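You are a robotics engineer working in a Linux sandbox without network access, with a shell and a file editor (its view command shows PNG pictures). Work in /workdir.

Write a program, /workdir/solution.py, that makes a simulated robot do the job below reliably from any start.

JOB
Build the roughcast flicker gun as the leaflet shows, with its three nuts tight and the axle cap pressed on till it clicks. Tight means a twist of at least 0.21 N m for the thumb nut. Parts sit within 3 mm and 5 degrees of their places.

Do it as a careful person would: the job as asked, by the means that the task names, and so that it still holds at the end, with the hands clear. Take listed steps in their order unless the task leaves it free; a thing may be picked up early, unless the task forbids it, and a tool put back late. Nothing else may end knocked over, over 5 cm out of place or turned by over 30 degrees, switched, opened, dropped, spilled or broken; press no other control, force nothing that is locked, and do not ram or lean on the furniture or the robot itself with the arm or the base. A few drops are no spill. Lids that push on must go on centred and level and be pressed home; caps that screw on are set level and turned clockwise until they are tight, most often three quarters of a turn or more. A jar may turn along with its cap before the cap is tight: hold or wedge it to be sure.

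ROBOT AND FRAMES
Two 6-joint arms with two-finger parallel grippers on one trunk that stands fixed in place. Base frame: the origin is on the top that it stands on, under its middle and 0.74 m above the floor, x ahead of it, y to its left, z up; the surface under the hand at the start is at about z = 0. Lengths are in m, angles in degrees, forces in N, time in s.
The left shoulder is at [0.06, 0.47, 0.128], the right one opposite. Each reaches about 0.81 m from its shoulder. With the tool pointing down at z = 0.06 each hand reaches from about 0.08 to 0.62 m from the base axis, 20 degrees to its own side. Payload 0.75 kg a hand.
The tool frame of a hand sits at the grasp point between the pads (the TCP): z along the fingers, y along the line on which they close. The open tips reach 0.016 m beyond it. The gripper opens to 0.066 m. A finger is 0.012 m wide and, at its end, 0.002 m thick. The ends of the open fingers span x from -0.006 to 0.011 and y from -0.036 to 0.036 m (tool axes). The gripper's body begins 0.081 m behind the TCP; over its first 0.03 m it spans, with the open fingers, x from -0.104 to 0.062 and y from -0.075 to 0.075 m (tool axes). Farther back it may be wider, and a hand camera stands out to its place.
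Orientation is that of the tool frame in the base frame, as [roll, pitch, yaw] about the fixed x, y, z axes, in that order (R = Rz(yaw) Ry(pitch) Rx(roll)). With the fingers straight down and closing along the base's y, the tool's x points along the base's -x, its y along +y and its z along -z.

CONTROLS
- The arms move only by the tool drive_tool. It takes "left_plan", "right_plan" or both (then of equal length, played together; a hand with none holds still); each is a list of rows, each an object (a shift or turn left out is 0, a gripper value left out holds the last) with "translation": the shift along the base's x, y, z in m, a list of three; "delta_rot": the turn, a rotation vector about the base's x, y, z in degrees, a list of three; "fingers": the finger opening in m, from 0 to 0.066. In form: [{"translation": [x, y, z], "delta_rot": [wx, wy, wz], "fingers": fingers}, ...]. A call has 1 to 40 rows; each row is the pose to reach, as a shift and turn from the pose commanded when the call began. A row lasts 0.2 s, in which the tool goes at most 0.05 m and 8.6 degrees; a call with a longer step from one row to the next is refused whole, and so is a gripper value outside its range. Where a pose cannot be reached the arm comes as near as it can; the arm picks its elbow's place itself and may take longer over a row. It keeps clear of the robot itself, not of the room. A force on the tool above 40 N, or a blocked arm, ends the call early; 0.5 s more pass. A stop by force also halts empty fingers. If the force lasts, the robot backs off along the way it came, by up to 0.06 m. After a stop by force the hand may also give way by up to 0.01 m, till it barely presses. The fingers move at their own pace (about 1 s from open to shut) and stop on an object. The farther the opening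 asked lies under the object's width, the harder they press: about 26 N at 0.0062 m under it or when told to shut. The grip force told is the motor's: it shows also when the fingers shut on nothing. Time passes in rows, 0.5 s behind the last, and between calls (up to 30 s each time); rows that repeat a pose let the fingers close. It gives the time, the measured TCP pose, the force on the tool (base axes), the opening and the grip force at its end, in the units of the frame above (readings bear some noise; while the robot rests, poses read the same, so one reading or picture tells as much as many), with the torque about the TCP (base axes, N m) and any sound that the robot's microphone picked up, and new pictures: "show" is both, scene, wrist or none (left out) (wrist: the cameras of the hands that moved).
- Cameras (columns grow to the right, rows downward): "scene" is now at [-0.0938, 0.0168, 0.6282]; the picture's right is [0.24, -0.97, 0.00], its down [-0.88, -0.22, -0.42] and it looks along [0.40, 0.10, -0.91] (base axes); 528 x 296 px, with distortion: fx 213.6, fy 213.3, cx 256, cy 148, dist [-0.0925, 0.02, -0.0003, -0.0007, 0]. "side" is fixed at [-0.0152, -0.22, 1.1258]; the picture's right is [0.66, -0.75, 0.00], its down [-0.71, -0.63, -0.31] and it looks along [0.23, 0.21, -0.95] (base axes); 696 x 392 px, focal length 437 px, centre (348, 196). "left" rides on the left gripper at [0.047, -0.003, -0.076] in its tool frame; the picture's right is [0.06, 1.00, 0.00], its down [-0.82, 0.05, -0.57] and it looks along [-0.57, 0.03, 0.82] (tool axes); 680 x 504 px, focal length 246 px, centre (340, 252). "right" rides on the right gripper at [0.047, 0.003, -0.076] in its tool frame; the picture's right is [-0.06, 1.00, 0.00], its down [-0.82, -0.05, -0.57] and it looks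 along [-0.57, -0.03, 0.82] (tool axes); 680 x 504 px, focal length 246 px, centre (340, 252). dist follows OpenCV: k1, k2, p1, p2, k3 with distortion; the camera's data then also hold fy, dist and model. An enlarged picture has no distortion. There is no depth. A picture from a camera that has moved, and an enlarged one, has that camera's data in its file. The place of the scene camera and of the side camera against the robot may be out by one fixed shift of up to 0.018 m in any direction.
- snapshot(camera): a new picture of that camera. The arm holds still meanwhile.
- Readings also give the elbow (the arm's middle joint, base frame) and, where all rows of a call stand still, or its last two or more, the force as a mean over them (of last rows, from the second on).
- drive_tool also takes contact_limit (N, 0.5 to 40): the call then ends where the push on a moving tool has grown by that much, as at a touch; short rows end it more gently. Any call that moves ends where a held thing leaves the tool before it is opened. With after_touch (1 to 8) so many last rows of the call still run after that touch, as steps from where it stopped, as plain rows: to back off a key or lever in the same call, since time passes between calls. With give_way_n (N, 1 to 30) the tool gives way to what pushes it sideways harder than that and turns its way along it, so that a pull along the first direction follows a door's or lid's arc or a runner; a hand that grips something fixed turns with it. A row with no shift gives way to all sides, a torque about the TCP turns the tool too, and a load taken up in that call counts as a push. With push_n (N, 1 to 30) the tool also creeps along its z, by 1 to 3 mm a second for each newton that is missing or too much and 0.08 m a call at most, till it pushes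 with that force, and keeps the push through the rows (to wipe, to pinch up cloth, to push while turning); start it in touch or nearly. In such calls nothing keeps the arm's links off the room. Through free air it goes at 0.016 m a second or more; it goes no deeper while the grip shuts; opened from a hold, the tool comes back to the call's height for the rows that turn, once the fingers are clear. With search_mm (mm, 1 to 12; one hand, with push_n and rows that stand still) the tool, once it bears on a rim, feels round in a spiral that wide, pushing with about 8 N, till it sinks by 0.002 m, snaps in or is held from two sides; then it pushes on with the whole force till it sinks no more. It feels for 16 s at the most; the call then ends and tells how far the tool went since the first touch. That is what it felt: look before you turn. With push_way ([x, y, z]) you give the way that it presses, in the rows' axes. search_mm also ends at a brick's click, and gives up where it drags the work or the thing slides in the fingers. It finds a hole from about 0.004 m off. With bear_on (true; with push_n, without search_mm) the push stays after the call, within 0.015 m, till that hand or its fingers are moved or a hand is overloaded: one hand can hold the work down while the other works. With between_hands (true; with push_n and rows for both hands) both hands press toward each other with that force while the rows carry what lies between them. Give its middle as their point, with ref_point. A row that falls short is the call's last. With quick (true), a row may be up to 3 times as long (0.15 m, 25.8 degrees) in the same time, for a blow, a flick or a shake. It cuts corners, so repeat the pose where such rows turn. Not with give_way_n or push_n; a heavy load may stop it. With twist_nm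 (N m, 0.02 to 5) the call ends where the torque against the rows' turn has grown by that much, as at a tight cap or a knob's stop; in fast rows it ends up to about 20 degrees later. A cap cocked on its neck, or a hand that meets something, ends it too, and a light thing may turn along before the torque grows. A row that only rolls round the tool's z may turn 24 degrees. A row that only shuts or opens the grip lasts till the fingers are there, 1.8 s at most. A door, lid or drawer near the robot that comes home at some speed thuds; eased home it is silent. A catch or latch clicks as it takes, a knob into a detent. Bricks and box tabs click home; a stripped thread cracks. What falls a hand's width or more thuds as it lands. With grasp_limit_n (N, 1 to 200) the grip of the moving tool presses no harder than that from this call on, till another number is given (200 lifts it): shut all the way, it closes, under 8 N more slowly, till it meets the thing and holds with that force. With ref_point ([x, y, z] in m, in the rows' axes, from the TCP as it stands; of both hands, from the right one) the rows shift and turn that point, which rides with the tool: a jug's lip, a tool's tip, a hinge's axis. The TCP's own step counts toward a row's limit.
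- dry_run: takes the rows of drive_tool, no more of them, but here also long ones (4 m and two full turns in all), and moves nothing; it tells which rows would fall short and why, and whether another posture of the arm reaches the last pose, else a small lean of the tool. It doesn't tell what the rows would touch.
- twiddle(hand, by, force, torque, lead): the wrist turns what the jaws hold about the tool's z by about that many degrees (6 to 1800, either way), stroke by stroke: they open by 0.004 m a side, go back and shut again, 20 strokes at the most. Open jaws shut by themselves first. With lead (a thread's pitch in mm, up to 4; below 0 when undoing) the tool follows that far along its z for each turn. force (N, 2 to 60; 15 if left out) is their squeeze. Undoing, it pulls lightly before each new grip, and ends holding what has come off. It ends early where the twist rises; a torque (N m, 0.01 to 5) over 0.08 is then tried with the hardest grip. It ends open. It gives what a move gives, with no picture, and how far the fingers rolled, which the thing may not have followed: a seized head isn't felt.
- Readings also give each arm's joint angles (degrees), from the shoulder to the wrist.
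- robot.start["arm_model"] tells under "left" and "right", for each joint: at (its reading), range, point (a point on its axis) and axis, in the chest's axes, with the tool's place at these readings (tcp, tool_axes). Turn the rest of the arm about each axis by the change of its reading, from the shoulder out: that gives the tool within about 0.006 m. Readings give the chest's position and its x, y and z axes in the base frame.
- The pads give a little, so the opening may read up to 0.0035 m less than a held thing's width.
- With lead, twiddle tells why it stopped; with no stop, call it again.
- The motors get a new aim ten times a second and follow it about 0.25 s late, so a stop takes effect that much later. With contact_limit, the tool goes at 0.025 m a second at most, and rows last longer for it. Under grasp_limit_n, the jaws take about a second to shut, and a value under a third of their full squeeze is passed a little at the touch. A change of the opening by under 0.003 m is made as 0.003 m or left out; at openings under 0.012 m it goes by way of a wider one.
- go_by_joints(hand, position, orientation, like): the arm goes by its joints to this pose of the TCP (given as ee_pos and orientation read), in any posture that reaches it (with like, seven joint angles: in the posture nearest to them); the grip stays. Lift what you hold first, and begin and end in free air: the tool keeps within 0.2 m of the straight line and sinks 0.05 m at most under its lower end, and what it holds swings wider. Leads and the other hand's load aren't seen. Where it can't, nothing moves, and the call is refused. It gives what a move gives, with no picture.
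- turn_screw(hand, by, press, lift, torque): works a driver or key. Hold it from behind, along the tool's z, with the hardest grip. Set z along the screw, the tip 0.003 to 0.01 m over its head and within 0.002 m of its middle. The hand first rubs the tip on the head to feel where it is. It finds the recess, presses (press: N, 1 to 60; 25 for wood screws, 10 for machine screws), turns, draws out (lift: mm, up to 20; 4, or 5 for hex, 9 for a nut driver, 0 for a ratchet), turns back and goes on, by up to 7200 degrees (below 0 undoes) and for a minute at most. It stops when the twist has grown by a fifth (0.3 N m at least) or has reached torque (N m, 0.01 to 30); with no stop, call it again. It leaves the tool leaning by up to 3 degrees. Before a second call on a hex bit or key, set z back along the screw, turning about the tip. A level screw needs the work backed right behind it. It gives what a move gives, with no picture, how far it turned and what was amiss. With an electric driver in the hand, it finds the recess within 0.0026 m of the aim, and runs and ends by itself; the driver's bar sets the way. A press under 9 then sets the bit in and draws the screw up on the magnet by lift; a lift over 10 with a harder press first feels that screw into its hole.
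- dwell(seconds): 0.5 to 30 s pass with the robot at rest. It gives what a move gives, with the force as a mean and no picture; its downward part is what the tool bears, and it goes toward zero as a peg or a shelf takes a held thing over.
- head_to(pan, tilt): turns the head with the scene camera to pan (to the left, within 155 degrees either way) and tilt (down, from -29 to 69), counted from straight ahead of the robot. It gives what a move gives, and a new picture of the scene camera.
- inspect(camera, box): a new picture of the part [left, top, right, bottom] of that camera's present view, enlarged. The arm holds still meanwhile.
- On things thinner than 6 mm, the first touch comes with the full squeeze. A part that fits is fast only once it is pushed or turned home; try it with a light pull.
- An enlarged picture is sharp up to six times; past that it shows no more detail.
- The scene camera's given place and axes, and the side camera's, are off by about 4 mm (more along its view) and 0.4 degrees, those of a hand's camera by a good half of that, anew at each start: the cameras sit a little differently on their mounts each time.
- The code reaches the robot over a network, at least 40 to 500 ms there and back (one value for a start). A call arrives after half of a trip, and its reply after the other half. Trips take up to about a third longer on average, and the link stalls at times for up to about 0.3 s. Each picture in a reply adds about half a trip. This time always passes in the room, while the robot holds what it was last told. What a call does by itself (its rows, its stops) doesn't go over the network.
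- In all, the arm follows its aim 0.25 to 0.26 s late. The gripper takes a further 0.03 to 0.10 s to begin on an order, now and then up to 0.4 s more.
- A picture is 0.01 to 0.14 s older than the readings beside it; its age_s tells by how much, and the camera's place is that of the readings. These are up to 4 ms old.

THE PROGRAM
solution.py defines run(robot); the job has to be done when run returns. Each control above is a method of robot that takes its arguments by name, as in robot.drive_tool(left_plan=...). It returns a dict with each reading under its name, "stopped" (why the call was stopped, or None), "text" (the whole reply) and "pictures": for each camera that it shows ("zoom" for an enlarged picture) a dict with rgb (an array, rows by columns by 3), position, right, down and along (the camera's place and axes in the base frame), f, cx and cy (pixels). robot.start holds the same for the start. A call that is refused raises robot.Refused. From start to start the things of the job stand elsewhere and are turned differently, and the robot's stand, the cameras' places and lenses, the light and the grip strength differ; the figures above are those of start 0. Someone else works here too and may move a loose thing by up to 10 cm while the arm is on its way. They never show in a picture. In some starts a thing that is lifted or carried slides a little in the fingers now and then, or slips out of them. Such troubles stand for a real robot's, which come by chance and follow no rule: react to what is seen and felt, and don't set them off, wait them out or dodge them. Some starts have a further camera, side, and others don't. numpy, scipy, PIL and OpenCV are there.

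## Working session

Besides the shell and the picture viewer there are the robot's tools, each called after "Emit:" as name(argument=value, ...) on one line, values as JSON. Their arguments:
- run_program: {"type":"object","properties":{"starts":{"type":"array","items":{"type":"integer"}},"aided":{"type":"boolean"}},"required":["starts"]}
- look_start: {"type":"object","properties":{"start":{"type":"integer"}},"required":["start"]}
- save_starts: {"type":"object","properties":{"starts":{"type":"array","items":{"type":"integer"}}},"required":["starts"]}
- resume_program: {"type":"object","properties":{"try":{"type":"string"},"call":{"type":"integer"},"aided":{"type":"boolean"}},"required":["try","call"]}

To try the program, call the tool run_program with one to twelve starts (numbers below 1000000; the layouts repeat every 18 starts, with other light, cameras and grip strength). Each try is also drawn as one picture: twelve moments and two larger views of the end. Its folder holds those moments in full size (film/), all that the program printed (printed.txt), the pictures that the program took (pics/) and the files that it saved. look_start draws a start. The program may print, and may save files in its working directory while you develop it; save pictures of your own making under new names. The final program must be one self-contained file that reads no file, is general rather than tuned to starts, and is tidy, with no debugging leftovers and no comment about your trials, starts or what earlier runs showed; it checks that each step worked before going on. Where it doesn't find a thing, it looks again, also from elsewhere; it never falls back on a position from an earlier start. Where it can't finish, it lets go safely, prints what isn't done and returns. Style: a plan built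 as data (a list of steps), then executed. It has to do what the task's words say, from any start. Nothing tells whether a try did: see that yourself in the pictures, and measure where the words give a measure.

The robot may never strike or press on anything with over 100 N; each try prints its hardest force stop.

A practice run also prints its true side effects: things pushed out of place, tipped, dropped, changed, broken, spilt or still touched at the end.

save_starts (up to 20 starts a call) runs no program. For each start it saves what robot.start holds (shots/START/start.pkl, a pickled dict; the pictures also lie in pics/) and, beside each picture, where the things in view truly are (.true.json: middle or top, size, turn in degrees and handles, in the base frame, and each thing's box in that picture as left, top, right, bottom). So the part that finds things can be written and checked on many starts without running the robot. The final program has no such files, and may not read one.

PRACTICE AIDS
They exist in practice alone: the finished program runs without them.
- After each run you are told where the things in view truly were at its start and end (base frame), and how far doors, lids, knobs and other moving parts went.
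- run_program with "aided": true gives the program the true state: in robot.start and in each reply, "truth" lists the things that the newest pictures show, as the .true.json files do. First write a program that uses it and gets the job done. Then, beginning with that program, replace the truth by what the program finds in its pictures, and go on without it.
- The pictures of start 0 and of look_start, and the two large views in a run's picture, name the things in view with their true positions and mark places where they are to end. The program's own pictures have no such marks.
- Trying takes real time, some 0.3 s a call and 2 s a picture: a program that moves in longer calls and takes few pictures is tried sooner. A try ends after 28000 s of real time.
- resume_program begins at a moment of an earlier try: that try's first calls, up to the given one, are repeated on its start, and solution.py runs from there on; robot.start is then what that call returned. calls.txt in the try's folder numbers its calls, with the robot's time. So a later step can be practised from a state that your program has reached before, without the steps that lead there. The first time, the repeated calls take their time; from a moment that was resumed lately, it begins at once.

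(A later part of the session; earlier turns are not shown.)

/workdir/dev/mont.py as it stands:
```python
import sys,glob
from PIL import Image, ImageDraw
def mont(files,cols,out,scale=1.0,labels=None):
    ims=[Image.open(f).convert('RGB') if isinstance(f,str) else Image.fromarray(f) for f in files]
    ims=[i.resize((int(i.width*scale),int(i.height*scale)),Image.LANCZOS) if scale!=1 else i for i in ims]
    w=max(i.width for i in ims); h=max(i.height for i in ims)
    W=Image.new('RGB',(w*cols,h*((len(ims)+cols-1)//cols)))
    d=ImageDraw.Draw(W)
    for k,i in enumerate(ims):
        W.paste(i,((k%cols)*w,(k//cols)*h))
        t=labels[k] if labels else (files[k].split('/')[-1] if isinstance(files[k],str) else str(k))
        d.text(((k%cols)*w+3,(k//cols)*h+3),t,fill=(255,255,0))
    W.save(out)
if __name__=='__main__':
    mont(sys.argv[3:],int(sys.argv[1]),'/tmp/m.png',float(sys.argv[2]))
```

View /tmp/m.png

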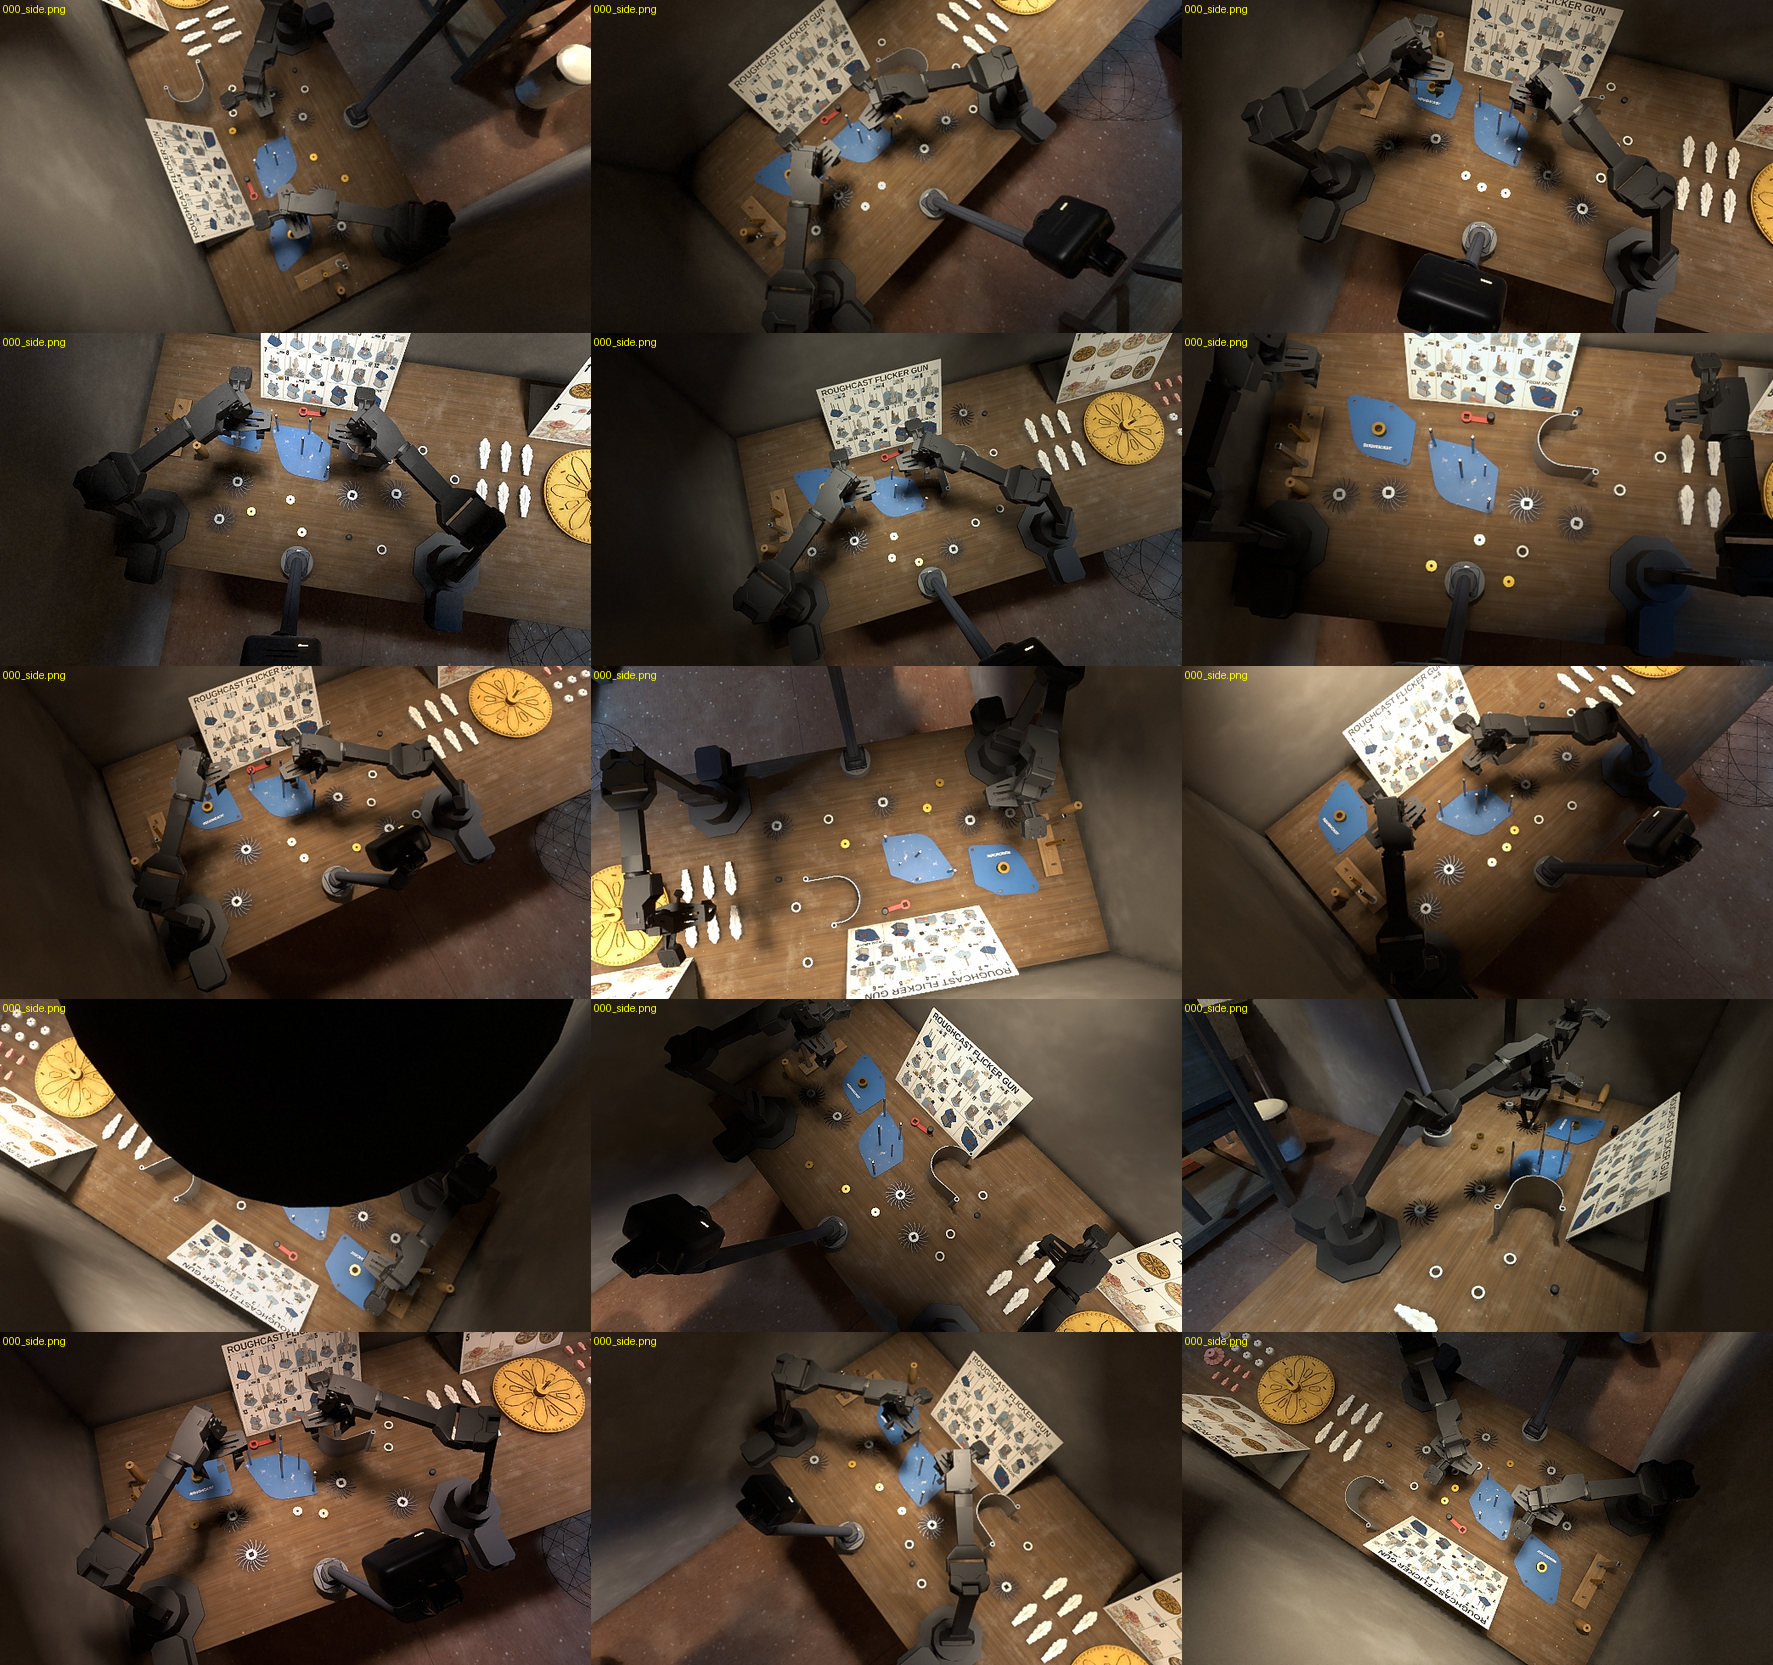

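```bash
cd /workdir; cat > dev/base0.py <<'E'
import numpy as np, pickle, time, cv2
from scipy.spatial.transform import Rotation as Rot
def rpy(o): return Rot.from_euler('xyz',o,degrees=True).as_matrix()
def rot(ax,a): return Rot.from_euler(ax,a,degrees=True).as_matrix()
def proj(p,X):
    d=np.asarray(X,float)-p['position']
    x,y,z=d@p['right'],d@p['down'],d@p['along']
    x,y=x/z,y/z
    if 'dist' in p:
        k=p['dist']; r2=x*x+y*y; s=1+k[0]*r2+k[1]*r2*r2
        x,y=x*s,y*s
    return np.stack([p['cx']+p['f']*x,p['cy']+p['f']*y],-1)
SH={'left':np.array([0.06,0.47,0.128]),'right':np.array([0.06,-0.47,0.128])}
L1,L2,L3,OFF=0.3059,0.3,0.1997,11.22
FLIP=np.diag([-1.,1,-1])
def toolR(az,tilt,spin=0):
    return rot('z',az)@rot('y',180-tilt)@rot('z',spin)
def fk(h,q):
    A=rot('z',q[0]); el=SH[h]+A@rot('y',q[1]+OFF)@[0,0,L1]
    F=A@rot('y',q[1]+q[2]); w=el+F@[0,0,L2]
    R=F@rot('z',q[3])@rot('y',q[4])@rot('z',q[5])
    return w+R[:,2]*L3,R
def ik(h,p,R):
    w=np.asarray(p)-R[:,2]*L3-SH[h]; r=np.hypot(w[0],w[1]); d=np.linalg.norm(w)
    if d>L1+L2-0.002: return None
    a=np.degrees(np.arctan2(w[1],w[0])); e=np.degrees(np.arctan2(r,w[2]))
    u=e-np.degrees(np.arccos((L1*L1+d*d-L2*L2)/(2*L1*d))); f=e+np.degrees(np.arccos((L2*L2+d*d-L1*L1)/(2*L2*d)))
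    M=(rot('z',a)@rot('y',f)).T@R
    q=np.r_[a,u-OFF,f-u+OFF,Rot.from_matrix(M).as_euler('ZYZ',degrees=True)]
    return q
def qread(h,r):
    j=r[h+'_joint angles']; s=-1 if h=='left' else 1
    return np.array([s*j[0],j[1],j[3],s*j[4],j[5],s*j[6]])
class Bot:
    def __init__(s,robot):
        s.r=robot; s.last=robot.start; s.log=[]
        s.cmd={h:[np.array(s.last[h+'_ee_pos']),rpy(s.last[h+'_orientation'])] for h in('left','right')}
    def call(s,name,tag='',**kw):
        t=time.time()
        r=getattr(s.r,name)(**kw)
        if 'left_ee_pos' in r: s.last=r
        if r.get('stopped'):
            print('STOP',r['stopped'])
            for h in s.cmd:
                if h+'_plan' in kw: s.cmd[h]=[np.array(s.last[h+'_ee_pos']),rpy(s.last[h+'_orientation'])]
        s.log.append((name,tag,kw,r,{h:[c.copy() for c in s.cmd[h]] for h in s.cmd},time.time()-t))
        return r
    def rows(s,h,poses,fingers=None,**kw):
        while poses:
            p0,R0=s.cmd[h]; rows=[]
            for p,R in poses[:40]:
                rv=Rot.from_matrix(R@R0.T).as_rotvec(degrees=True)
                if np.linalg.norm(rv)>170: break
                rows.append({'translation':list(p-p0),'delta_rot':list(rv)})
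            if fingers is not None: rows[0]['fingers']=fingers
            s.cmd[h]=list(poses[len(rows)-1]); poses=poses[len(rows):]
            r=s.call('drive_tool',**{h+'_plan':rows},**{k:v for k,v in kw.items() if k!='show' or not poses})
            if r['stopped']: break
        return r
    def move(s,h,p,R=None,v=0.03,w=8,hold=0,**kw):
        p0,R0=s.cmd[h]
        if R is None:R=R0
        d=np.asarray(p,float)-p0; rv=Rot.from_matrix(R@R0.T).as_rotvec(degrees=True)
        n=max(1,int(np.ceil(max(np.linalg.norm(d)/v,np.linalg.norm(rv)/w))))
        poses=[(p0+d*i/n,Rot.from_rotvec(rv*i/n,degrees=True).as_matrix()@R0) for i in range(1,n+1)]
        return s.rows(h,poses+[poses[-1]]*hold,**kw)
    def jmove(s,h,p,R,hold=0,**kw):
        q0=ik(h,*s.cmd[h]); q1=ik(h,p,R)
        assert q1 is not None and abs(q1[5])<174 and q1[4]<125 and abs(q1[3])<174,(h,p,q1)
        n=1
        while True:
            P=[fk(h,q0+(q1-q0)*i/n) for i in range(n+1)]
            if all(np.linalg.norm(a[0]-b[0])<0.04 and Rot.from_matrix(a[1]@b[1].T).magnitude()<np.radians(8.2) for a,b in zip(P,P[1:])): break
            n+=1
        return s.rows(h,P[1:]+[P[-1]]*hold,**kw)
    def zoom(s,cam,c,k,size=(680,504),tag=''):
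        w,h=size[0]/k,size[1]/k
        x=min(max(c[0]-w/2,0),size[0]-w); y=min(max(c[1]-h/2,0),size[1]-h)
        return s.call('inspect',tag=tag,camera=cam,box=[x,y,x+w,y+h])
    def save(s): pickle.dump((s.r.start,s.log),open('log.pkl','wb'))
E
cat > /tmp/t.py <<'E'
import sys; sys.path.insert(0,'/workdir/dev')
from base0 import *
s=pickle.load(open('/workdir/shots/1/start.pkl','rb'))
for h in SH:
    q=qread(h,s); p,R=fk(h,q); print(p,s[h+'_ee_pos'],Rot.from_matrix(R).as_euler('xyz',degrees=True),s[h+'_orientation'],q,ik(h,p,R))
E
python3 /tmp/t.py
cat dev/base0.py > solution.py; cat >> solution.py <<'E'
def run(robot):
    b=Bot(robot)
    try: go(b)
    finally: b.save()
def go(b):
    PARK={'left':[0.27,0.36,0.3],'right':[0.27,-0.42,0.3]}
    b.move('right',[0.3,-0.1,0.25])
    for h in SH: b.jmove(h,PARK[h],toolR(-25 if h=='left' else 10,0))
    side=b.call('snapshot',camera='side')['pictures']['side']
    for x in (0.1,0.25,0.4):
        for y in (0.3,0.0,-0.3):
            b.zoom('side',proj(side,[x,y,0]),2.5,(696,392),tag='ortho')
    for h,sg in (('left',1),('right',-1)):
        for p,tilt,spin,daz in (([0.33,0.10,0.21],0,0,0),([0.33,0.08,0.21],0,90,0),([0.30,0.09,0.21],0,160,0),([0.30,0.09,0.21],0,-90,0),([0.30,0.09,0.21],0,-160,0),
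                            ([0.33,0.04,0.22],30,180,-30),([0.33,0.04,0.32],30,180,-30),([0.28,0.10,0.27],30,180,-40),([0.33,0.04,0.22],30,0,0),([0.33,0.04,0.22],20,0,30),([0.28,0.15,0.24],10,0,-30),
                            ([0.16,0.1,0.22],0,0,0),([0.16,0.1,0.10],0,0,0),([0.16,0.1,0.07],0,90,0),([0.22,0.25,0.09],0,90,0),([0.22,0.25,0.09],0,-90,0),([0.22,0.25,0.09],0,0,0),([0.22,0.25,0.22],0,0,0)):
            p=np.array(p); 
            if h=='right': p[1]=-p[1]+0.03; p[0]-=0.02
            az=np.degrees(np.arctan2(*(p-SH[h])[1::-1]))
            try: r=b.jmove(h,p,toolR(az+sg*daz,tilt,spin*sg),hold=2,show='wrist',tag='cal')
            except AssertionError as e: print('skip',e); continue
        b.jmove(h,PARK[h],toolR(-25 if h=='left' else 10,0))
    h='left'
    b.jmove(h,[0.33,0.08,0.21],toolR(-55,0,0),hold=2)
    for ax in (np.array([0.57,-0.82,0]),np.array([0.82,0.57,0]),np.array([0,0,1.])):
        for st in [1]*6+[-1]*10+[1]*4:
            r=b.move(h,b.cmd[h][0]+ax*st*0.001,hold=1,tag='step',show='wrist' if ax[0]>0.8 else 'none')
E
```

```text
[0.3893828  0.25445794 0.22016315] [0.3898, 0.2544, 0.2198] [179.29188379  -1.09024399 179.80673743] [179.3, -1.0, 179.8] [-33.2   7.5  82.1  -0.   91.7 -33. ] [-3.32000000e+01  7.50000000e+00  8.21000000e+01 -3.18055468e-15
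  9.17000000e+01 -3.30000000e+01]
[ 0.33199739 -0.11495691  0.21962129] [0.3319, -0.1152, 0.2192] [-179.11567039   -0.81726287 -179.49654841] [-179.0, -0.8, -179.5] [52.5 18.7 66.3  0.1 96.2 52. ] [52.5 18.7 66.3  0.1 96.2 52. ]
```

Emit:
run_program(starts=[2])

```text
start 2: the program ran to its end; ended at 195 s after 116 calls; force stops 0; side effects: none; picture: runs/004_start2/film.png
truly, at the start (base frame, m): flicker gun frame middle [0.342, 0.035, 0.085], turned -88.0 degrees; square shaft middle [0.315, 0.46, 0.092], turned -90.0 degrees; spring comb wheel middle [0.318, 0.218, 0.009], turned -99.0 degrees; nylon spacer middle [0.101, -0.015, 0.006], turned 160.0 degrees; spring comb wheel middle [0.184, 0.29, 0.009], turned -104.0 degrees; nylon spacer middle [0.072, -0.26, 0.006], turned 67.0 degrees; spring comb wheel middle [0.244, -0.142, 0.009], turned -93.0 degrees; nylon spacer middle [0.47, -0.435, 0.006], turned -68.0 degrees; spring comb wheel middle [0.268, -0.323, 0.009], turned -88.0 degrees; flicker bar middle [0.38, 0.46, 0.07], turned -90.0 degrees; wooden carrying handle middle [0.427, 0.54, 0.056], turned -144.0 degrees; curved hood middle [0.423, -0.281, 0.056], turned -84.0 degrees; upper side plate middle [0.558, 0.365, 0.013], turned -105.0 degrees; crank middle [0.481, 0.072, 0.025], turned -83.0 degrees; thumb nut middle [0.112, 0.144, 0.007], turned 163.0 degrees; thumb nut middle [0.12, 0.085, 0.007], turned 92.0 degrees
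truly, at the end (base frame, m): flicker gun frame middle [0.342, 0.035, 0.085], turned -88.0 degrees; square shaft middle [0.315, 0.46, 0.092], turned -90.0 degrees; spring comb wheel middle [0.318, 0.218, 0.009], turned -99.0 degrees; nylon spacer middle [0.101, -0.015, 0.006], turned 160.0 degrees; spring comb wheel middle [0.184, 0.29, 0.009], turned -104.0 degrees; nylon spacer middle [0.072, -0.26, 0.006], turned 67.0 degrees; spring comb wheel middle [0.244, -0.142, 0.009], turned -93.0 degrees; nylon spacer middle [0.47, -0.435, 0.006], turned -68.0 degrees; spring comb wheel middle [0.268, -0.323, 0.009], turned -88.0 degrees; flicker bar middle [0.38, 0.46, 0.07], turned -90.0 degrees; wooden carrying handle middle [0.427, 0.54, 0.056], turned -144.0 degrees; curved hood middle [0.423, -0.281, 0.056], turned -84.0 degrees; upper side plate middle [0.558, 0.365, 0.013], turned -105.0 degrees; crank middle [0.481, 0.072, 0.025], turned -83.0 degrees; thumb nut middle [0.112, 0.144, 0.007], turned 163.0 degrees; thumb nut middle [0.12, 0.085, 0.007], turned 92.0 degrees
```

```bash
cd /workdir; cat runs/004_start2/printed.txt; cat > /tmp/t.py <<'E'
import sys; sys.path.insert(0,'/workdir/dev')
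from base0 import *
from mont import mont
np.set_printoptions(precision=1,suppress=True,linewidth=200)
st,log=pickle.load(open('/workdir/runs/004_start2/log.pkl','rb'))
ims=[]
for n,tag,kw,r,cmd,t in log:
    if n!='drive_tool': continue
    h='left' if 'left_plan' in kw else 'right'
    e=(np.array(r[h+'_ee_pos'])-cmd[h][0])*1000
    er=Rot.from_matrix(rpy(r[h+'_orientation'])@cmd[h][1].T).as_rotvec(degrees=True)
    print(h,tag,len(kw[h+'_plan']),r['time_s'],cmd[h][0]*1000,e,er,qread(h,r)-ik(h,*cmd[h]),r[h+'_contact_force'],round(t,1))
    if tag=='cal' and r['pictures'] and h=='left': ims.append(r['pictures'][h]['rgb'])
mont(ims,5,'/tmp/m.png',0.6)
E
python3 /tmp/t.py
```

```text
right  3 1.2 [ 300. -100.  250.] [ 3.2 -0.1 -1.2] [-0.2 -0.   0. ] [-0.3  0.5 -0.6 -0.   0.3 -0.4] [4.8, 6.8, 3.2] 0.5
left  4 2.7 [270. 360. 300.] [0.8 1.3 2.4] [-0.6  0.5  0.2] [ 1.   0.3 -0.7 -0.8  0.7  0.6] [2.2, -2.2, 3.0] 0.6
right  11 5.6 [ 270. -420.  300.] [ 3.7  0.9 11. ] [ 1.1 -0.1 -0.2] [-1.1  1.  -2.9  1.2  1.6 -0.5] [3.0, 1.9, 2.3] 1.0
left cal 11 10.8 [330. 100. 210.] [-1.1  5.7 -3.4] [0.1 1.3 0.5] [ 0.8 -0.6  1.5 -1.  -0.1  0.2] [-4.0, 5.8, -2.2] 1.2
left cal 14 14.4 [330.  80. 210.] [ 0.1  4.  -3.4] [1.5 2.  1. ] [ 0.6  1.2 -1.3 -0.8  2.5 -0.4] [-4.9, 7.1, -4.0] 2.5
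left cal 11 17.4 [300.  90. 210.] [ 2.1 -0.6 -9.1] [2.8 1.2 0.8] [ 0.   2.5 -2.   0.5  2.4 -0.8] [4.1, -7.0, 2.0] 1.3
left cal 21 22.4 [300.  90. 210.] [ 0.1 -1.  -9.6] [ 0.4  1.2 -0.5] [ 0.3  0.9  0.5 -0.8 -0.3  0.8] [4.4, -7.4, 2.0] 1.4
left cal 12 25.4 [300.  90. 210.] [ 1.3  1.6 -8.6] [1.1 0.1 0. ] [ 0.   0.6  0.8  0.5 -0.4 -0. ] [1.5, -2.4, 0.6] 1.3
left cal 11 28.4 [300.  90. 210.] [-0.2  4.4 -2.6] [ 2.1  0.2 -0.2] [-0.2  0.5 -0.2  1.   1.5  0.1] [-3.5, 6.3, -3.1] 1.2
left cal 7 30.5 [330.  40. 220.] [ -0.1  -1.2 -11.1] [2.4 0.7 0.4] [-0.6  1.5 -0.9  1.6  1.2 -1.7] [4.6, -6.4, 2.0] 1.4
left cal 5 32.3 [330.  40. 320.] [-0.5  0.7 -4.7] [1.8 0.3 0.5] [-0.5  0.7 -0.7  1.2  1.3 -1. ] [-3.9, 6.4, -5.6] 0.9
left cal 5 34.0 [280. 100. 270.] [-1.1 -1.3 -6.2] [1.9 0.1 0.3] [-0.8  0.9 -0.4  1.6  0.6 -1.6] [3.9, -5.0, 2.7] 1.0
left cal 21 39.0 [330.  40. 220.] [-0.1  5.6 -5.9] [0.4 1.5 0.5] [ 0.8 -0.2  1.  -1.3  0.4  0.5] [-2.6, 4.5, -2.6] 1.8
left cal 7 41.2 [330.  40. 220.] [-0.1  4.  -4.7] [ 0.2  0.4 -0.2] [ 0.3 -0.6  1.6 -0.4 -0.7  0.5] [-3.2, 7.2, -3.0] 1.2
left cal 10 44.0 [280. 150. 240.] [-0.6 -1.7 -5.3] [0.4 1.5 0. ] [ 0.3  1.  -0.2 -1.1  0.5  0.2] [3.2, -4.2, 2.1] 1.3
left cal 6 45.9 [160. 100. 220.] [-0.1  3.2 -2. ] [ 0.3  1.1 -0.1] [ 0.7 -0.2  0.6 -1.   0.2  0.8] [-0.1, 3.7, -1.4] 1.0
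left cal 6 47.9 [160. 100. 100.] [-0.8  1.8  4.2] [-0.4  0.9 -0. ] [ 0.5 -0.7  0.1 -1.   0.5  0.9] [-0.5, -0.9, 2.8] 1.0
left cal 13 51.2 [160. 100.  70.] [-0.6  2.   2.9] [0.9 1.2 0.5] [ 0.4 -0.  -0.7 -0.9  1.8  0.4] [0.0, -0.6, 1.8] 1.6
left cal 7 53.4 [220. 250.  90.] [-1.6  2.4  0.1] [ 1.   1.6 -0.2] [ 0.5  0.7 -0.7 -0.7  1.9  1.1] [2.9, -3.9, 1.1] 1.0
left cal 20 58.3 [220. 250.  90.] [-0.8  2.9  0.8] [ 0.2 -0.2 -0.2] [-0.  -0.6  0.4  0.3  0.2  0. ] [3.1, -3.3, -1.0] 1.5
left cal 4 59.8 [220. 250.  90.] [-1.3  3.9  1. ] [ 0.7 -0.4  0.2] [-0.2 -0.6  0.4  0.8  0.5 -0.7] [-0.1, 2.5, -1.2] 0.8
left cal 13 63.2 [220. 250.  90.] [-3.3  2.2  0.8] [-0.2  0.6  0.2] [ 0.2 -0.6  0.4 -0.7  0.4  0.3] [1.2, -2.2, -0.1] 1.4
left cal 6 65.1 [220. 250. 220.] [-0.8  2.  -2.7] [0.5 1.1 0.2] [ 0.6  0.3  0.2 -0.6  0.6  0.4] [-0.3, -0.8, -2.7] 1.1
left  4 66.7 [270. 360. 300.] [-0.5  1.1 -2.4] [-0.3  1.  -0.5] [ 0.6  0.2  0.2 -0.7  0.4  1. ] [0.9, -0.5, -3.0] 0.6
right cal 14 70.2 [310. -70. 210.] [-2.6 -3.7  5. ] [ 0.4  1.3 -0.6] [-0.5 -0.7  0.   1.3  1.1  0.2] [-3.6, -6.6, -2.8] 1.8
right cal 14 73.8 [310. -50. 210.] [ 1.  -3.6  3.3] [-1.9  2.  -0.9] [-0.6  2.1 -4.   0.7  4.7  0.4] [-3.9, -4.9, -2.0] 1.5
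right cal 11 76.7 [280. -60. 210.] [ 2.7  0.7 -3. ] [-3.3  0.7 -0.7] [ 0.1  3.1 -4.2 -1.   4.3  0.7] [3.7, 6.5, 1.9] 1.4
right cal 21 81.7 [280. -60. 210.] [ 0.1  1.  -3.9] [-0.4  1.3  0.7] [-0.3  1.  -0.8  1.   0.8 -1. ] [4.5, 8.1, 2.2] 1.7
right cal 12 84.8 [280. -60. 210.] [ 2.1 -0.9 -3.6] [-1.2 -0.5 -0.1] [ 0.1  0.7 -0.3 -1.   0.4  0.1] [2.0, 2.8, 0.0] 1.6
right cal 11 87.8 [280. -60. 210.] [ 0.6 -3.8  4.5] [-2.3 -0.4 -0.1] [ 0.3  1.  -2.3 -1.4  3.2  0.2] [-3.8, -6.5, -3.0] 1.7
right cal 7 89.9 [310. -10. 220.] [-1.3  2.  -6.3] [-2.7  0.  -0.6] [ 0.9  1.5 -1.9 -2.5  2.   2.5] [3.7, 7.4, 2.8] 1.2
right cal 5 91.7 [310. -10. 320.] [-2.6 -0.1  1.3] [-2.1 -0.5 -0.1] [ 0.8  1.4 -3.2 -1.9  3.   1.3] [-5.0, -7.2, -5.5] 1.1
right cal 5 93.4 [260. -70. 270.] [-2.5  2.8 -1.8] [-2.2 -0.2 -0.7] [ 1.3  1.  -1.7 -2.3  1.5  2.8] [3.3, 6.6, 2.6] 1.0
right cal 21 98.4 [310. -10. 220.] [ 0.2 -4.   1.6] [0.1 1.5 0. ] [-0.9 -0.4  0.   1.9  1.  -1.1] [-1.8, -3.4, 0.3] 2.1
right cal 7 100.6 [310. -10. 220.] [ 0.6 -4.1  1.9] [0.1 0.5 0.5] [-0.6 -0.8  0.7  0.8  0.  -1.1] [-2.6, -6.9, -2.7] 1.1
right cal 10 103.3 [ 260. -120.  240.] [-0.   2.4  1. ] [-0.4  2.1  0.1] [-0.6  1.4 -1.9  1.6  2.2 -0.5] [3.0, 6.1, 2.2] 1.4
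right cal 6 105.3 [140. -70. 220.] [ 1.7 -5.5  4.7] [0.1 1.3 0. ] [-1.1 -0.8  0.3  1.3  0.9 -1.1] [-1.3, -5.7, -3.7] 1.1
right cal 6 107.2 [140. -70. 100.] [ 0.9 -2.5  7.9] [ 0.7  1.1 -0.2] [-0.8 -1.2  0.1  1.3  0.7 -1.1] [0.6, 0.4, 1.6] 1.2
right cal 13 110.6 [140. -70.  70.] [ 0.9 -3.1  9.7] [-1.3  1.2 -1. ] [-0.6 -0.3 -1.5  0.9  3.3 -0.1] [0.6, 1.3, 2.9] 1.7
right cal 7 112.8 [ 200. -220.   90.] [-2.9 -0.3  6.6] [-1.7  2.   0.2] [-0.2  0.6 -2.1  1.   3.8 -0.7] [1.9, 5.7, 0.6] 1.1
right cal 20 117.5 [ 200. -220.   90.] [-0.1 -3.6  6.7] [ 0.1 -0.6  0.4] [ 0.  -1.5  0.1 -0.6  0.9 -0.1] [1.6, 1.9, -1.1] 1.4
right cal 4 119.0 [ 200. -220.   90.] [-0.2 -4.   6.7] [-0.2 -1.   0.1] [ 0.3 -1.5  0.1 -1.   1.   0.7] [0.8, 1.9, -0.6] 1.1
right cal 13 122.3 [ 200. -220.   90.] [-3.6 -3.6  6.4] [0.5 1.  0. ] [-0.6 -1.5  0.2  1.2  1.3 -1.2] [0.2, -1.1, 0.3] 1.5
right cal 6 124.3 [ 200. -220.  220.] [-2.3 -2.3  0.7] [-0.1  1.4  0.4] [-0.7 -0.  -0.   1.2  1.  -1.2] [-0.3, 0.4, -2.8] 1.2
right  7 126.5 [ 270. -420.  300.] [-1.4  0.   1.9] [0.9 1.1 0.5] [-1.   0.4 -0.6  1.2  1.2 -1.2] [0.9, 0.1, -2.4] 0.8
left  11 129.3 [330.  80. 210.] [-1.7  4.6 -2.6] [0.1 1.1 0.6] [ 0.5 -0.6  1.4 -0.8 -0.1 -0.2] [-4.0, 6.3, -2.6] 0.9
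left step 2 130.4 [330.6  79.2 210. ] [-1.   3.3 -2.6] [-0.1  0.9  0.6] [ 0.5 -0.4  1.1 -0.8 -0.2 -0.2] [-5.7, 6.9, -2.5] 0.3
left step 2 131.4 [331.1  78.4 210. ] [-1.4  3.6 -3.5] [0.  1.  0.6] [ 0.5 -0.5  1.4 -0.8 -0.3 -0.2] [-4.5, 6.2, -2.4] 0.3
left step 2 132.5 [331.7  77.5 210. ] [-1.2  3.5 -3.3] [-0.1  0.9  0.6] [ 0.5 -0.6  1.4 -0.8 -0.4 -0.2] [-4.6, 5.9, -3.3] 0.5
left step 2 133.6 [332.3  76.7 210. ] [-1.4  3.8 -3.3] [-0.1  0.9  0.6] [ 0.5 -0.6  1.6 -0.8 -0.4 -0.2] [-5.2, 7.6, -2.5] 0.3
left step 2 134.6 [332.8  75.9 210. ] [-0.8  3.  -3.6] [0.  1.  0.6] [ 0.4 -0.4  1.2 -0.8 -0.3 -0.2] [-4.9, 7.2, -3.2] 0.3
left step 2 135.7 [333.4  75.1 210. ] [-1.   3.3 -4.2] [0.  1.  0.6] [ 0.4 -0.4  1.4 -0.8 -0.4 -0.2] [-4.7, 7.6, -3.4] 0.3
left step 2 136.8 [332.8  75.9 210. ] [-0.3  2.4 -4.2] [0.  1.  0.5] [ 0.4 -0.2  1.  -0.8 -0.3 -0.2] [-2.3, 3.9, -1.0] 0.3
left step 2 137.8 [332.3  76.7 210. ] [ 0.4  0.9 -4.3] [-0.1  0.9  0.5] [ 0.4  0.1  0.6 -0.8 -0.2 -0.1] [2.0, -2.3, 2.1] 0.3
left step 2 138.9 [331.7  77.5 210. ] [ 1.   0.4 -5.2] [-0.1  0.9  0.5] [ 0.4  0.3  0.4 -0.8 -0.3 -0.1] [2.6, -4.0, 1.3] 0.3
left step 2 139.9 [331.1  78.4 210. ] [ 1.1  0.2 -8.1] [0.2 1.1 0.5] [ 0.4  0.6  0.5 -0.8 -0.3 -0.1] [4.2, -5.4, 2.6] 0.6
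left step 2 141.0 [330.6  79.2 210. ] [ 1.5 -0.6 -8.2] [0.2 1.1 0.5] [ 0.4  0.8  0.2 -0.8 -0.2 -0.1] [4.1, -5.4, 2.2] 0.3
left step 2 142.1 [330.  80. 210.] [  1.4  -0.8 -10.4] [0.4 1.3 0.5] [ 0.4  1.1  0.2 -0.8 -0.1 -0.1] [5.2, -7.5, 3.0] 0.3
left step 2 143.1 [329.4  80.8 210. ] [  1.5  -0.9 -11.5] [0.5 1.3 0.5] [ 0.4  1.2  0.2 -0.8 -0.2 -0.1] [5.0, -8.2, 2.6] 0.3
left step 2 144.2 [328.9  81.6 210. ] [  0.9   0.1 -11.4] [0.5 1.3 0.5] [ 0.4  1.   0.7 -0.8 -0.3 -0.1] [5.6, -7.5, 2.4] 0.3
left step 2 145.2 [328.3  82.5 210. ] [  1.4  -0.9 -10.6] [0.4 1.3 0.5] [ 0.4  1.   0.4 -0.8 -0.2 -0.1] [5.8, -8.0, 2.0] 0.3
left step 2 146.3 [327.7  83.3 210. ] [  1.9  -1.5 -10.4] [0.4 1.3 0.4] [ 0.4  1.3 -0.  -0.8 -0.1 -0.1] [5.7, -7.9, 2.3] 0.3
left step 2 147.4 [328.3  82.5 210. ] [  1.2  -0.6 -10.3] [0.4 1.3 0.4] [ 0.4  1.   0.4 -0.8 -0.2 -0.1] [4.9, -7.2, 2.2] 0.6
left step 2 148.4 [328.9  81.6 210. ] [  0.5   0.3 -10.2] [0.4 1.3 0.4] [ 0.4  0.7  0.8 -0.8 -0.3 -0.1] [2.5, -5.0, 0.7] 0.3
left step 2 149.5 [329.4  80.8 210. ] [-0.3  1.6 -9.9] [0.5 1.3 0.4] [ 0.4  0.4  1.1 -0.8 -0.4  0. ] [0.0, 1.3, -3.2] 0.3
left step 2 150.6 [330.  80. 210.] [-0.9  2.1 -8.3] [0.4 1.3 0.4] [ 0.4  0.2  1.2 -0.8 -0.3  0. ] [-3.4, 4.3, -3.3] 0.3
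left step 2 151.6 [330.8  80.6 210. ] [-1.7  1.4 -8.2] [0.4 1.2 0.3] [ 0.3  0.2  1.2 -0.8 -0.3 -0. ] [-0.6, 1.3, -0.3] 0.8
left step 2 152.8 [331.6  81.1 210. ] [-2.4  0.8 -8. ] [0.4 1.2 0.2] [ 0.2  0.2  1.2 -0.8 -0.3 -0. ] [-3.3, 3.7, -2.9] 0.8
left step 2 153.9 [332.5  81.7 210. ] [-3.2  0.2 -7.8] [0.4 1.2 0.1] [ 0.   0.2  1.1 -0.8 -0.3 -0.2] [0.3, 0.4, -1.1] 0.7
left step 2 155.1 [333.3  82.3 210. ] [-3.5 -0.3 -7.9] [0.4 1.2 0. ] [-0.1  0.2  1.1 -0.8 -0.3 -0.1] [-0.7, -0.2, -0.9] 0.7
left step 2 156.2 [334.1  82.9 210. ] [-3.5 -0.2 -7.7] [0.3 1.2 0. ] [ 0.   0.2  1.1 -0.8 -0.3  0. ] [-2.0, 2.6, -3.0] 0.9
left step 2 157.4 [334.9  83.4 210. ] [-3.9 -0.5 -7.5] [0.3 1.2 0. ] [-0.   0.2  1.1 -0.8 -0.3 -0.1] [-0.7, 0.5, -1.5] 0.9
left step 2 158.5 [334.1  82.9 210. ] [-2.7  0.3 -7.4] [0.3 1.2 0. ] [ 0.1  0.2  1.1 -0.8 -0.3  0.1] [-1.7, 1.5, -0.9] 0.9
left step 2 159.7 [333.3  82.3 210. ] [-2.1  1.3 -7.2] [0.4 1.2 0. ] [ 0.2  0.2  1.  -0.8 -0.1  0.2] [-0.6, 1.9, -2.0] 0.9
left step 2 160.8 [332.5  81.7 210. ] [-1.5  1.9 -6.7] [0.4 1.3 0. ] [ 0.3  0.2  1.  -0.8 -0.   0.3] [-2.7, 3.6, -3.2] 1.0
left step 2 162.0 [331.6  81.1 210. ] [-0.6  2.4 -6.5] [0.4 1.3 0. ] [ 0.5  0.2  1.  -0.8 -0.   0.5] [-1.5, 1.2, -2.1] 0.9
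left step 2 163.1 [330.8  80.6 210. ] [ 0.2  2.8 -6.3] [0.4 1.2 0. ] [ 0.6  0.2  0.9 -0.8 -0.   0.6] [-1.9, 3.8, -2.5] 0.9
left step 2 164.3 [330.  80. 210.] [ 0.6  3.1 -6.2] [0.3 1.2 0. ] [ 0.6  0.2  0.9 -0.8 -0.1  0.6] [0.3, 0.0, -0.5] 0.7
left step 2 165.4 [329.2  79.4 210. ] [ 0.7  2.7 -6.2] [0.3 1.2 0. ] [ 0.6  0.2  0.9 -0.8 -0.1  0.5] [-2.4, 4.6, -2.5] 0.9
left step 2 166.6 [328.4  78.9 210. ] [ 1.5  3.1 -6.1] [0.3 1.2 0. ] [ 0.7  0.2  0.9 -0.8 -0.1  0.6] [-3.2, 4.5, -2.2] 0.8
left step 2 167.8 [327.5  78.3 210. ] [ 1.3  2.8 -5.5] [0.2 1.1 0. ] [ 0.7  0.2  0.7 -0.8 -0.   0.7] [-3.5, 6.5, -3.1] 0.9
left step 2 168.9 [326.7  77.7 210. ] [ 1.   2.6 -5.4] [0.2 1.1 0. ] [ 0.6  0.2  0.7 -0.8 -0.   0.6] [-3.8, 4.7, -2.5] 0.8
left step 2 170.1 [327.5  78.3 210. ] [ 0.2  1.9 -5.3] [0.2 1.1 0. ] [ 0.5  0.2  0.7 -0.8 -0.   0.5] [-1.6, 3.0, -1.6] 0.7
left step 2 171.2 [328.4  78.9 210. ] [-0.7  1.2 -5.2] [0.2 1.1 0. ] [ 0.3  0.2  0.7 -0.8 -0.   0.3] [-1.1, 1.4, -1.7] 0.7
left step 2 172.4 [329.2  79.4 210. ] [-1.4  0.7 -5.1] [0.1 1.1 0. ] [ 0.2  0.2  0.6 -0.8 -0.   0.2] [-1.4, 1.2, -0.7] 0.8
left step 2 173.5 [330.  80. 210.] [-2.2  0.1 -5.1] [0.1 1.1 0. ] [ 0.1  0.2  0.6 -0.8 -0.   0.1] [1.4, -1.2, 1.3] 0.7
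left step 2 174.7 [330.  80. 211.] [-2.2  0.1 -6.1] [0.1 1.1 0. ] [ 0.1  0.2  0.9 -0.8 -0.2  0.1] [-0.6, 1.0, -1.0] 0.5
left step 2 175.7 [330.  80. 212.] [-2.6  0.8 -6.9] [0.4 1.2 0. ] [ 0.1  0.1  1.1 -0.8 -0.2  0.1] [-2.1, 2.7, -2.6] 0.4
left step 2 176.8 [330.  80. 213.] [-3.   1.4 -7.3] [0.4 1.3 0. ] [ 0.1  0.1  1.3 -0.8 -0.2  0.1] [-3.8, 3.4, -3.2] 0.3
left step 2 177.9 [330.  80. 214.] [-2.9  1.3 -8. ] [0.4 1.3 0. ] [ 0.1  0.1  1.4 -0.8 -0.4  0.1] [-1.2, 0.7, -1.9] 0.3
left step 2 178.9 [330.  80. 215.] [-3.2  2.  -8.3] [0.5 1.3 0. ] [ 0.1  0.1  1.5 -0.8 -0.3  0.1] [-2.9, 2.4, -2.8] 0.3
left step 2 180.0 [330.  80. 216.] [-3.   1.7 -8. ] [0.4 1.3 0. ] [ 0.2  0.   1.6 -0.8 -0.4  0.1] [-3.4, 3.8, -3.9] 0.3
left step 2 181.0 [330.  80. 215.] [-2.8  1.4 -6.8] [0.4 1.2 0. ] [ 0.2  0.1  1.2 -0.8 -0.2  0.1] [-0.9, 0.4, -0.9] 0.3
left step 2 182.1 [330.  80. 214.] [-2.3  0.9 -5.8] [0.2 1.1 0. ] [ 0.2  0.1  1.  -0.8 -0.2  0.1] [0.5, -1.3, 0.3] 0.3
left step 2 183.2 [330.  80. 213.] [-2.1  0.4 -5.7] [0.1 1.1 0. ] [ 0.2  0.1  0.9 -0.8 -0.4  0.1] [1.1, -3.8, 0.4] 0.3
left step 2 184.2 [330.  80. 212.] [-1.8  0.1 -5. ] [-0.   0.9  0. ] [ 0.2  0.   0.8 -0.8 -0.2  0.1] [2.9, -4.8, 3.1] 0.5
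left step 2 185.3 [330.  80. 211.] [-1.6 -0.1 -4.4] [-0.   0.9  0. ] [ 0.2  0.1  0.7 -0.8 -0.3  0.1] [2.9, -5.1, 2.1] 0.3
left step 2 186.3 [330.  80. 210.] [-1.4 -0.2 -3.5] [-0.1  0.9  0. ] [ 0.2  0.1  0.4 -0.8 -0.2  0.1] [2.2, -3.4, 2.0] 0.3
left step 2 187.4 [330.  80. 209.] [-1.1 -0.5 -3.7] [-0.2  0.8  0. ] [ 0.2  0.1  0.5 -0.8 -0.2  0.1] [2.2, -4.1, 2.1] 0.3
left step 2 188.5 [330.  80. 208.] [-1.1 -0.4 -2.9] [-0.2  0.8  0. ] [ 0.2  0.1  0.3 -0.8 -0.   0.1] [1.9, -3.3, 1.7] 0.3
left step 2 189.5 [330.  80. 207.] [-1.1 -0.6 -3.7] [-0.1  0.9  0. ] [ 0.2  0.2  0.3 -0.8 -0.2  0.1] [2.8, -3.6, 2.1] 0.4
left step 2 190.6 [330.  80. 206.] [-1.1 -0.4 -3.7] [-0.1  0.9  0. ] [ 0.2  0.2  0.3 -0.8 -0.1  0.1] [2.2, -4.0, 1.8] 0.3
left step 2 191.8 [330.  80. 207.] [-1.1 -0.3 -4.8] [-0.1  0.9  0. ] [ 0.2  0.2  0.5 -0.8 -0.3  0.1] [1.4, -1.7, 0.1] 0.4
left step 2 192.9 [330.  80. 208.] [-1.2 -0.1 -5.7] [0. 1. 0.] [ 0.2  0.1  0.8 -0.8 -0.3  0.1] [-0.7, 0.3, -0.5] 0.3
left step 2 193.9 [330.  80. 209.] [-1.8  0.8 -6.5] [0.2 1.1 0. ] [ 0.2  0.1  1.  -0.8 -0.3  0.1] [-1.7, 3.1, -1.7] 0.6
left step 2 195.0 [330.  80. 210.] [-1.9  1.1 -7.4] [0.3 1.2 0. ] [ 0.2  0.1  1.2 -0.8 -0.4  0.1] [-1.8, 0.6, -1.3] 0.3
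```

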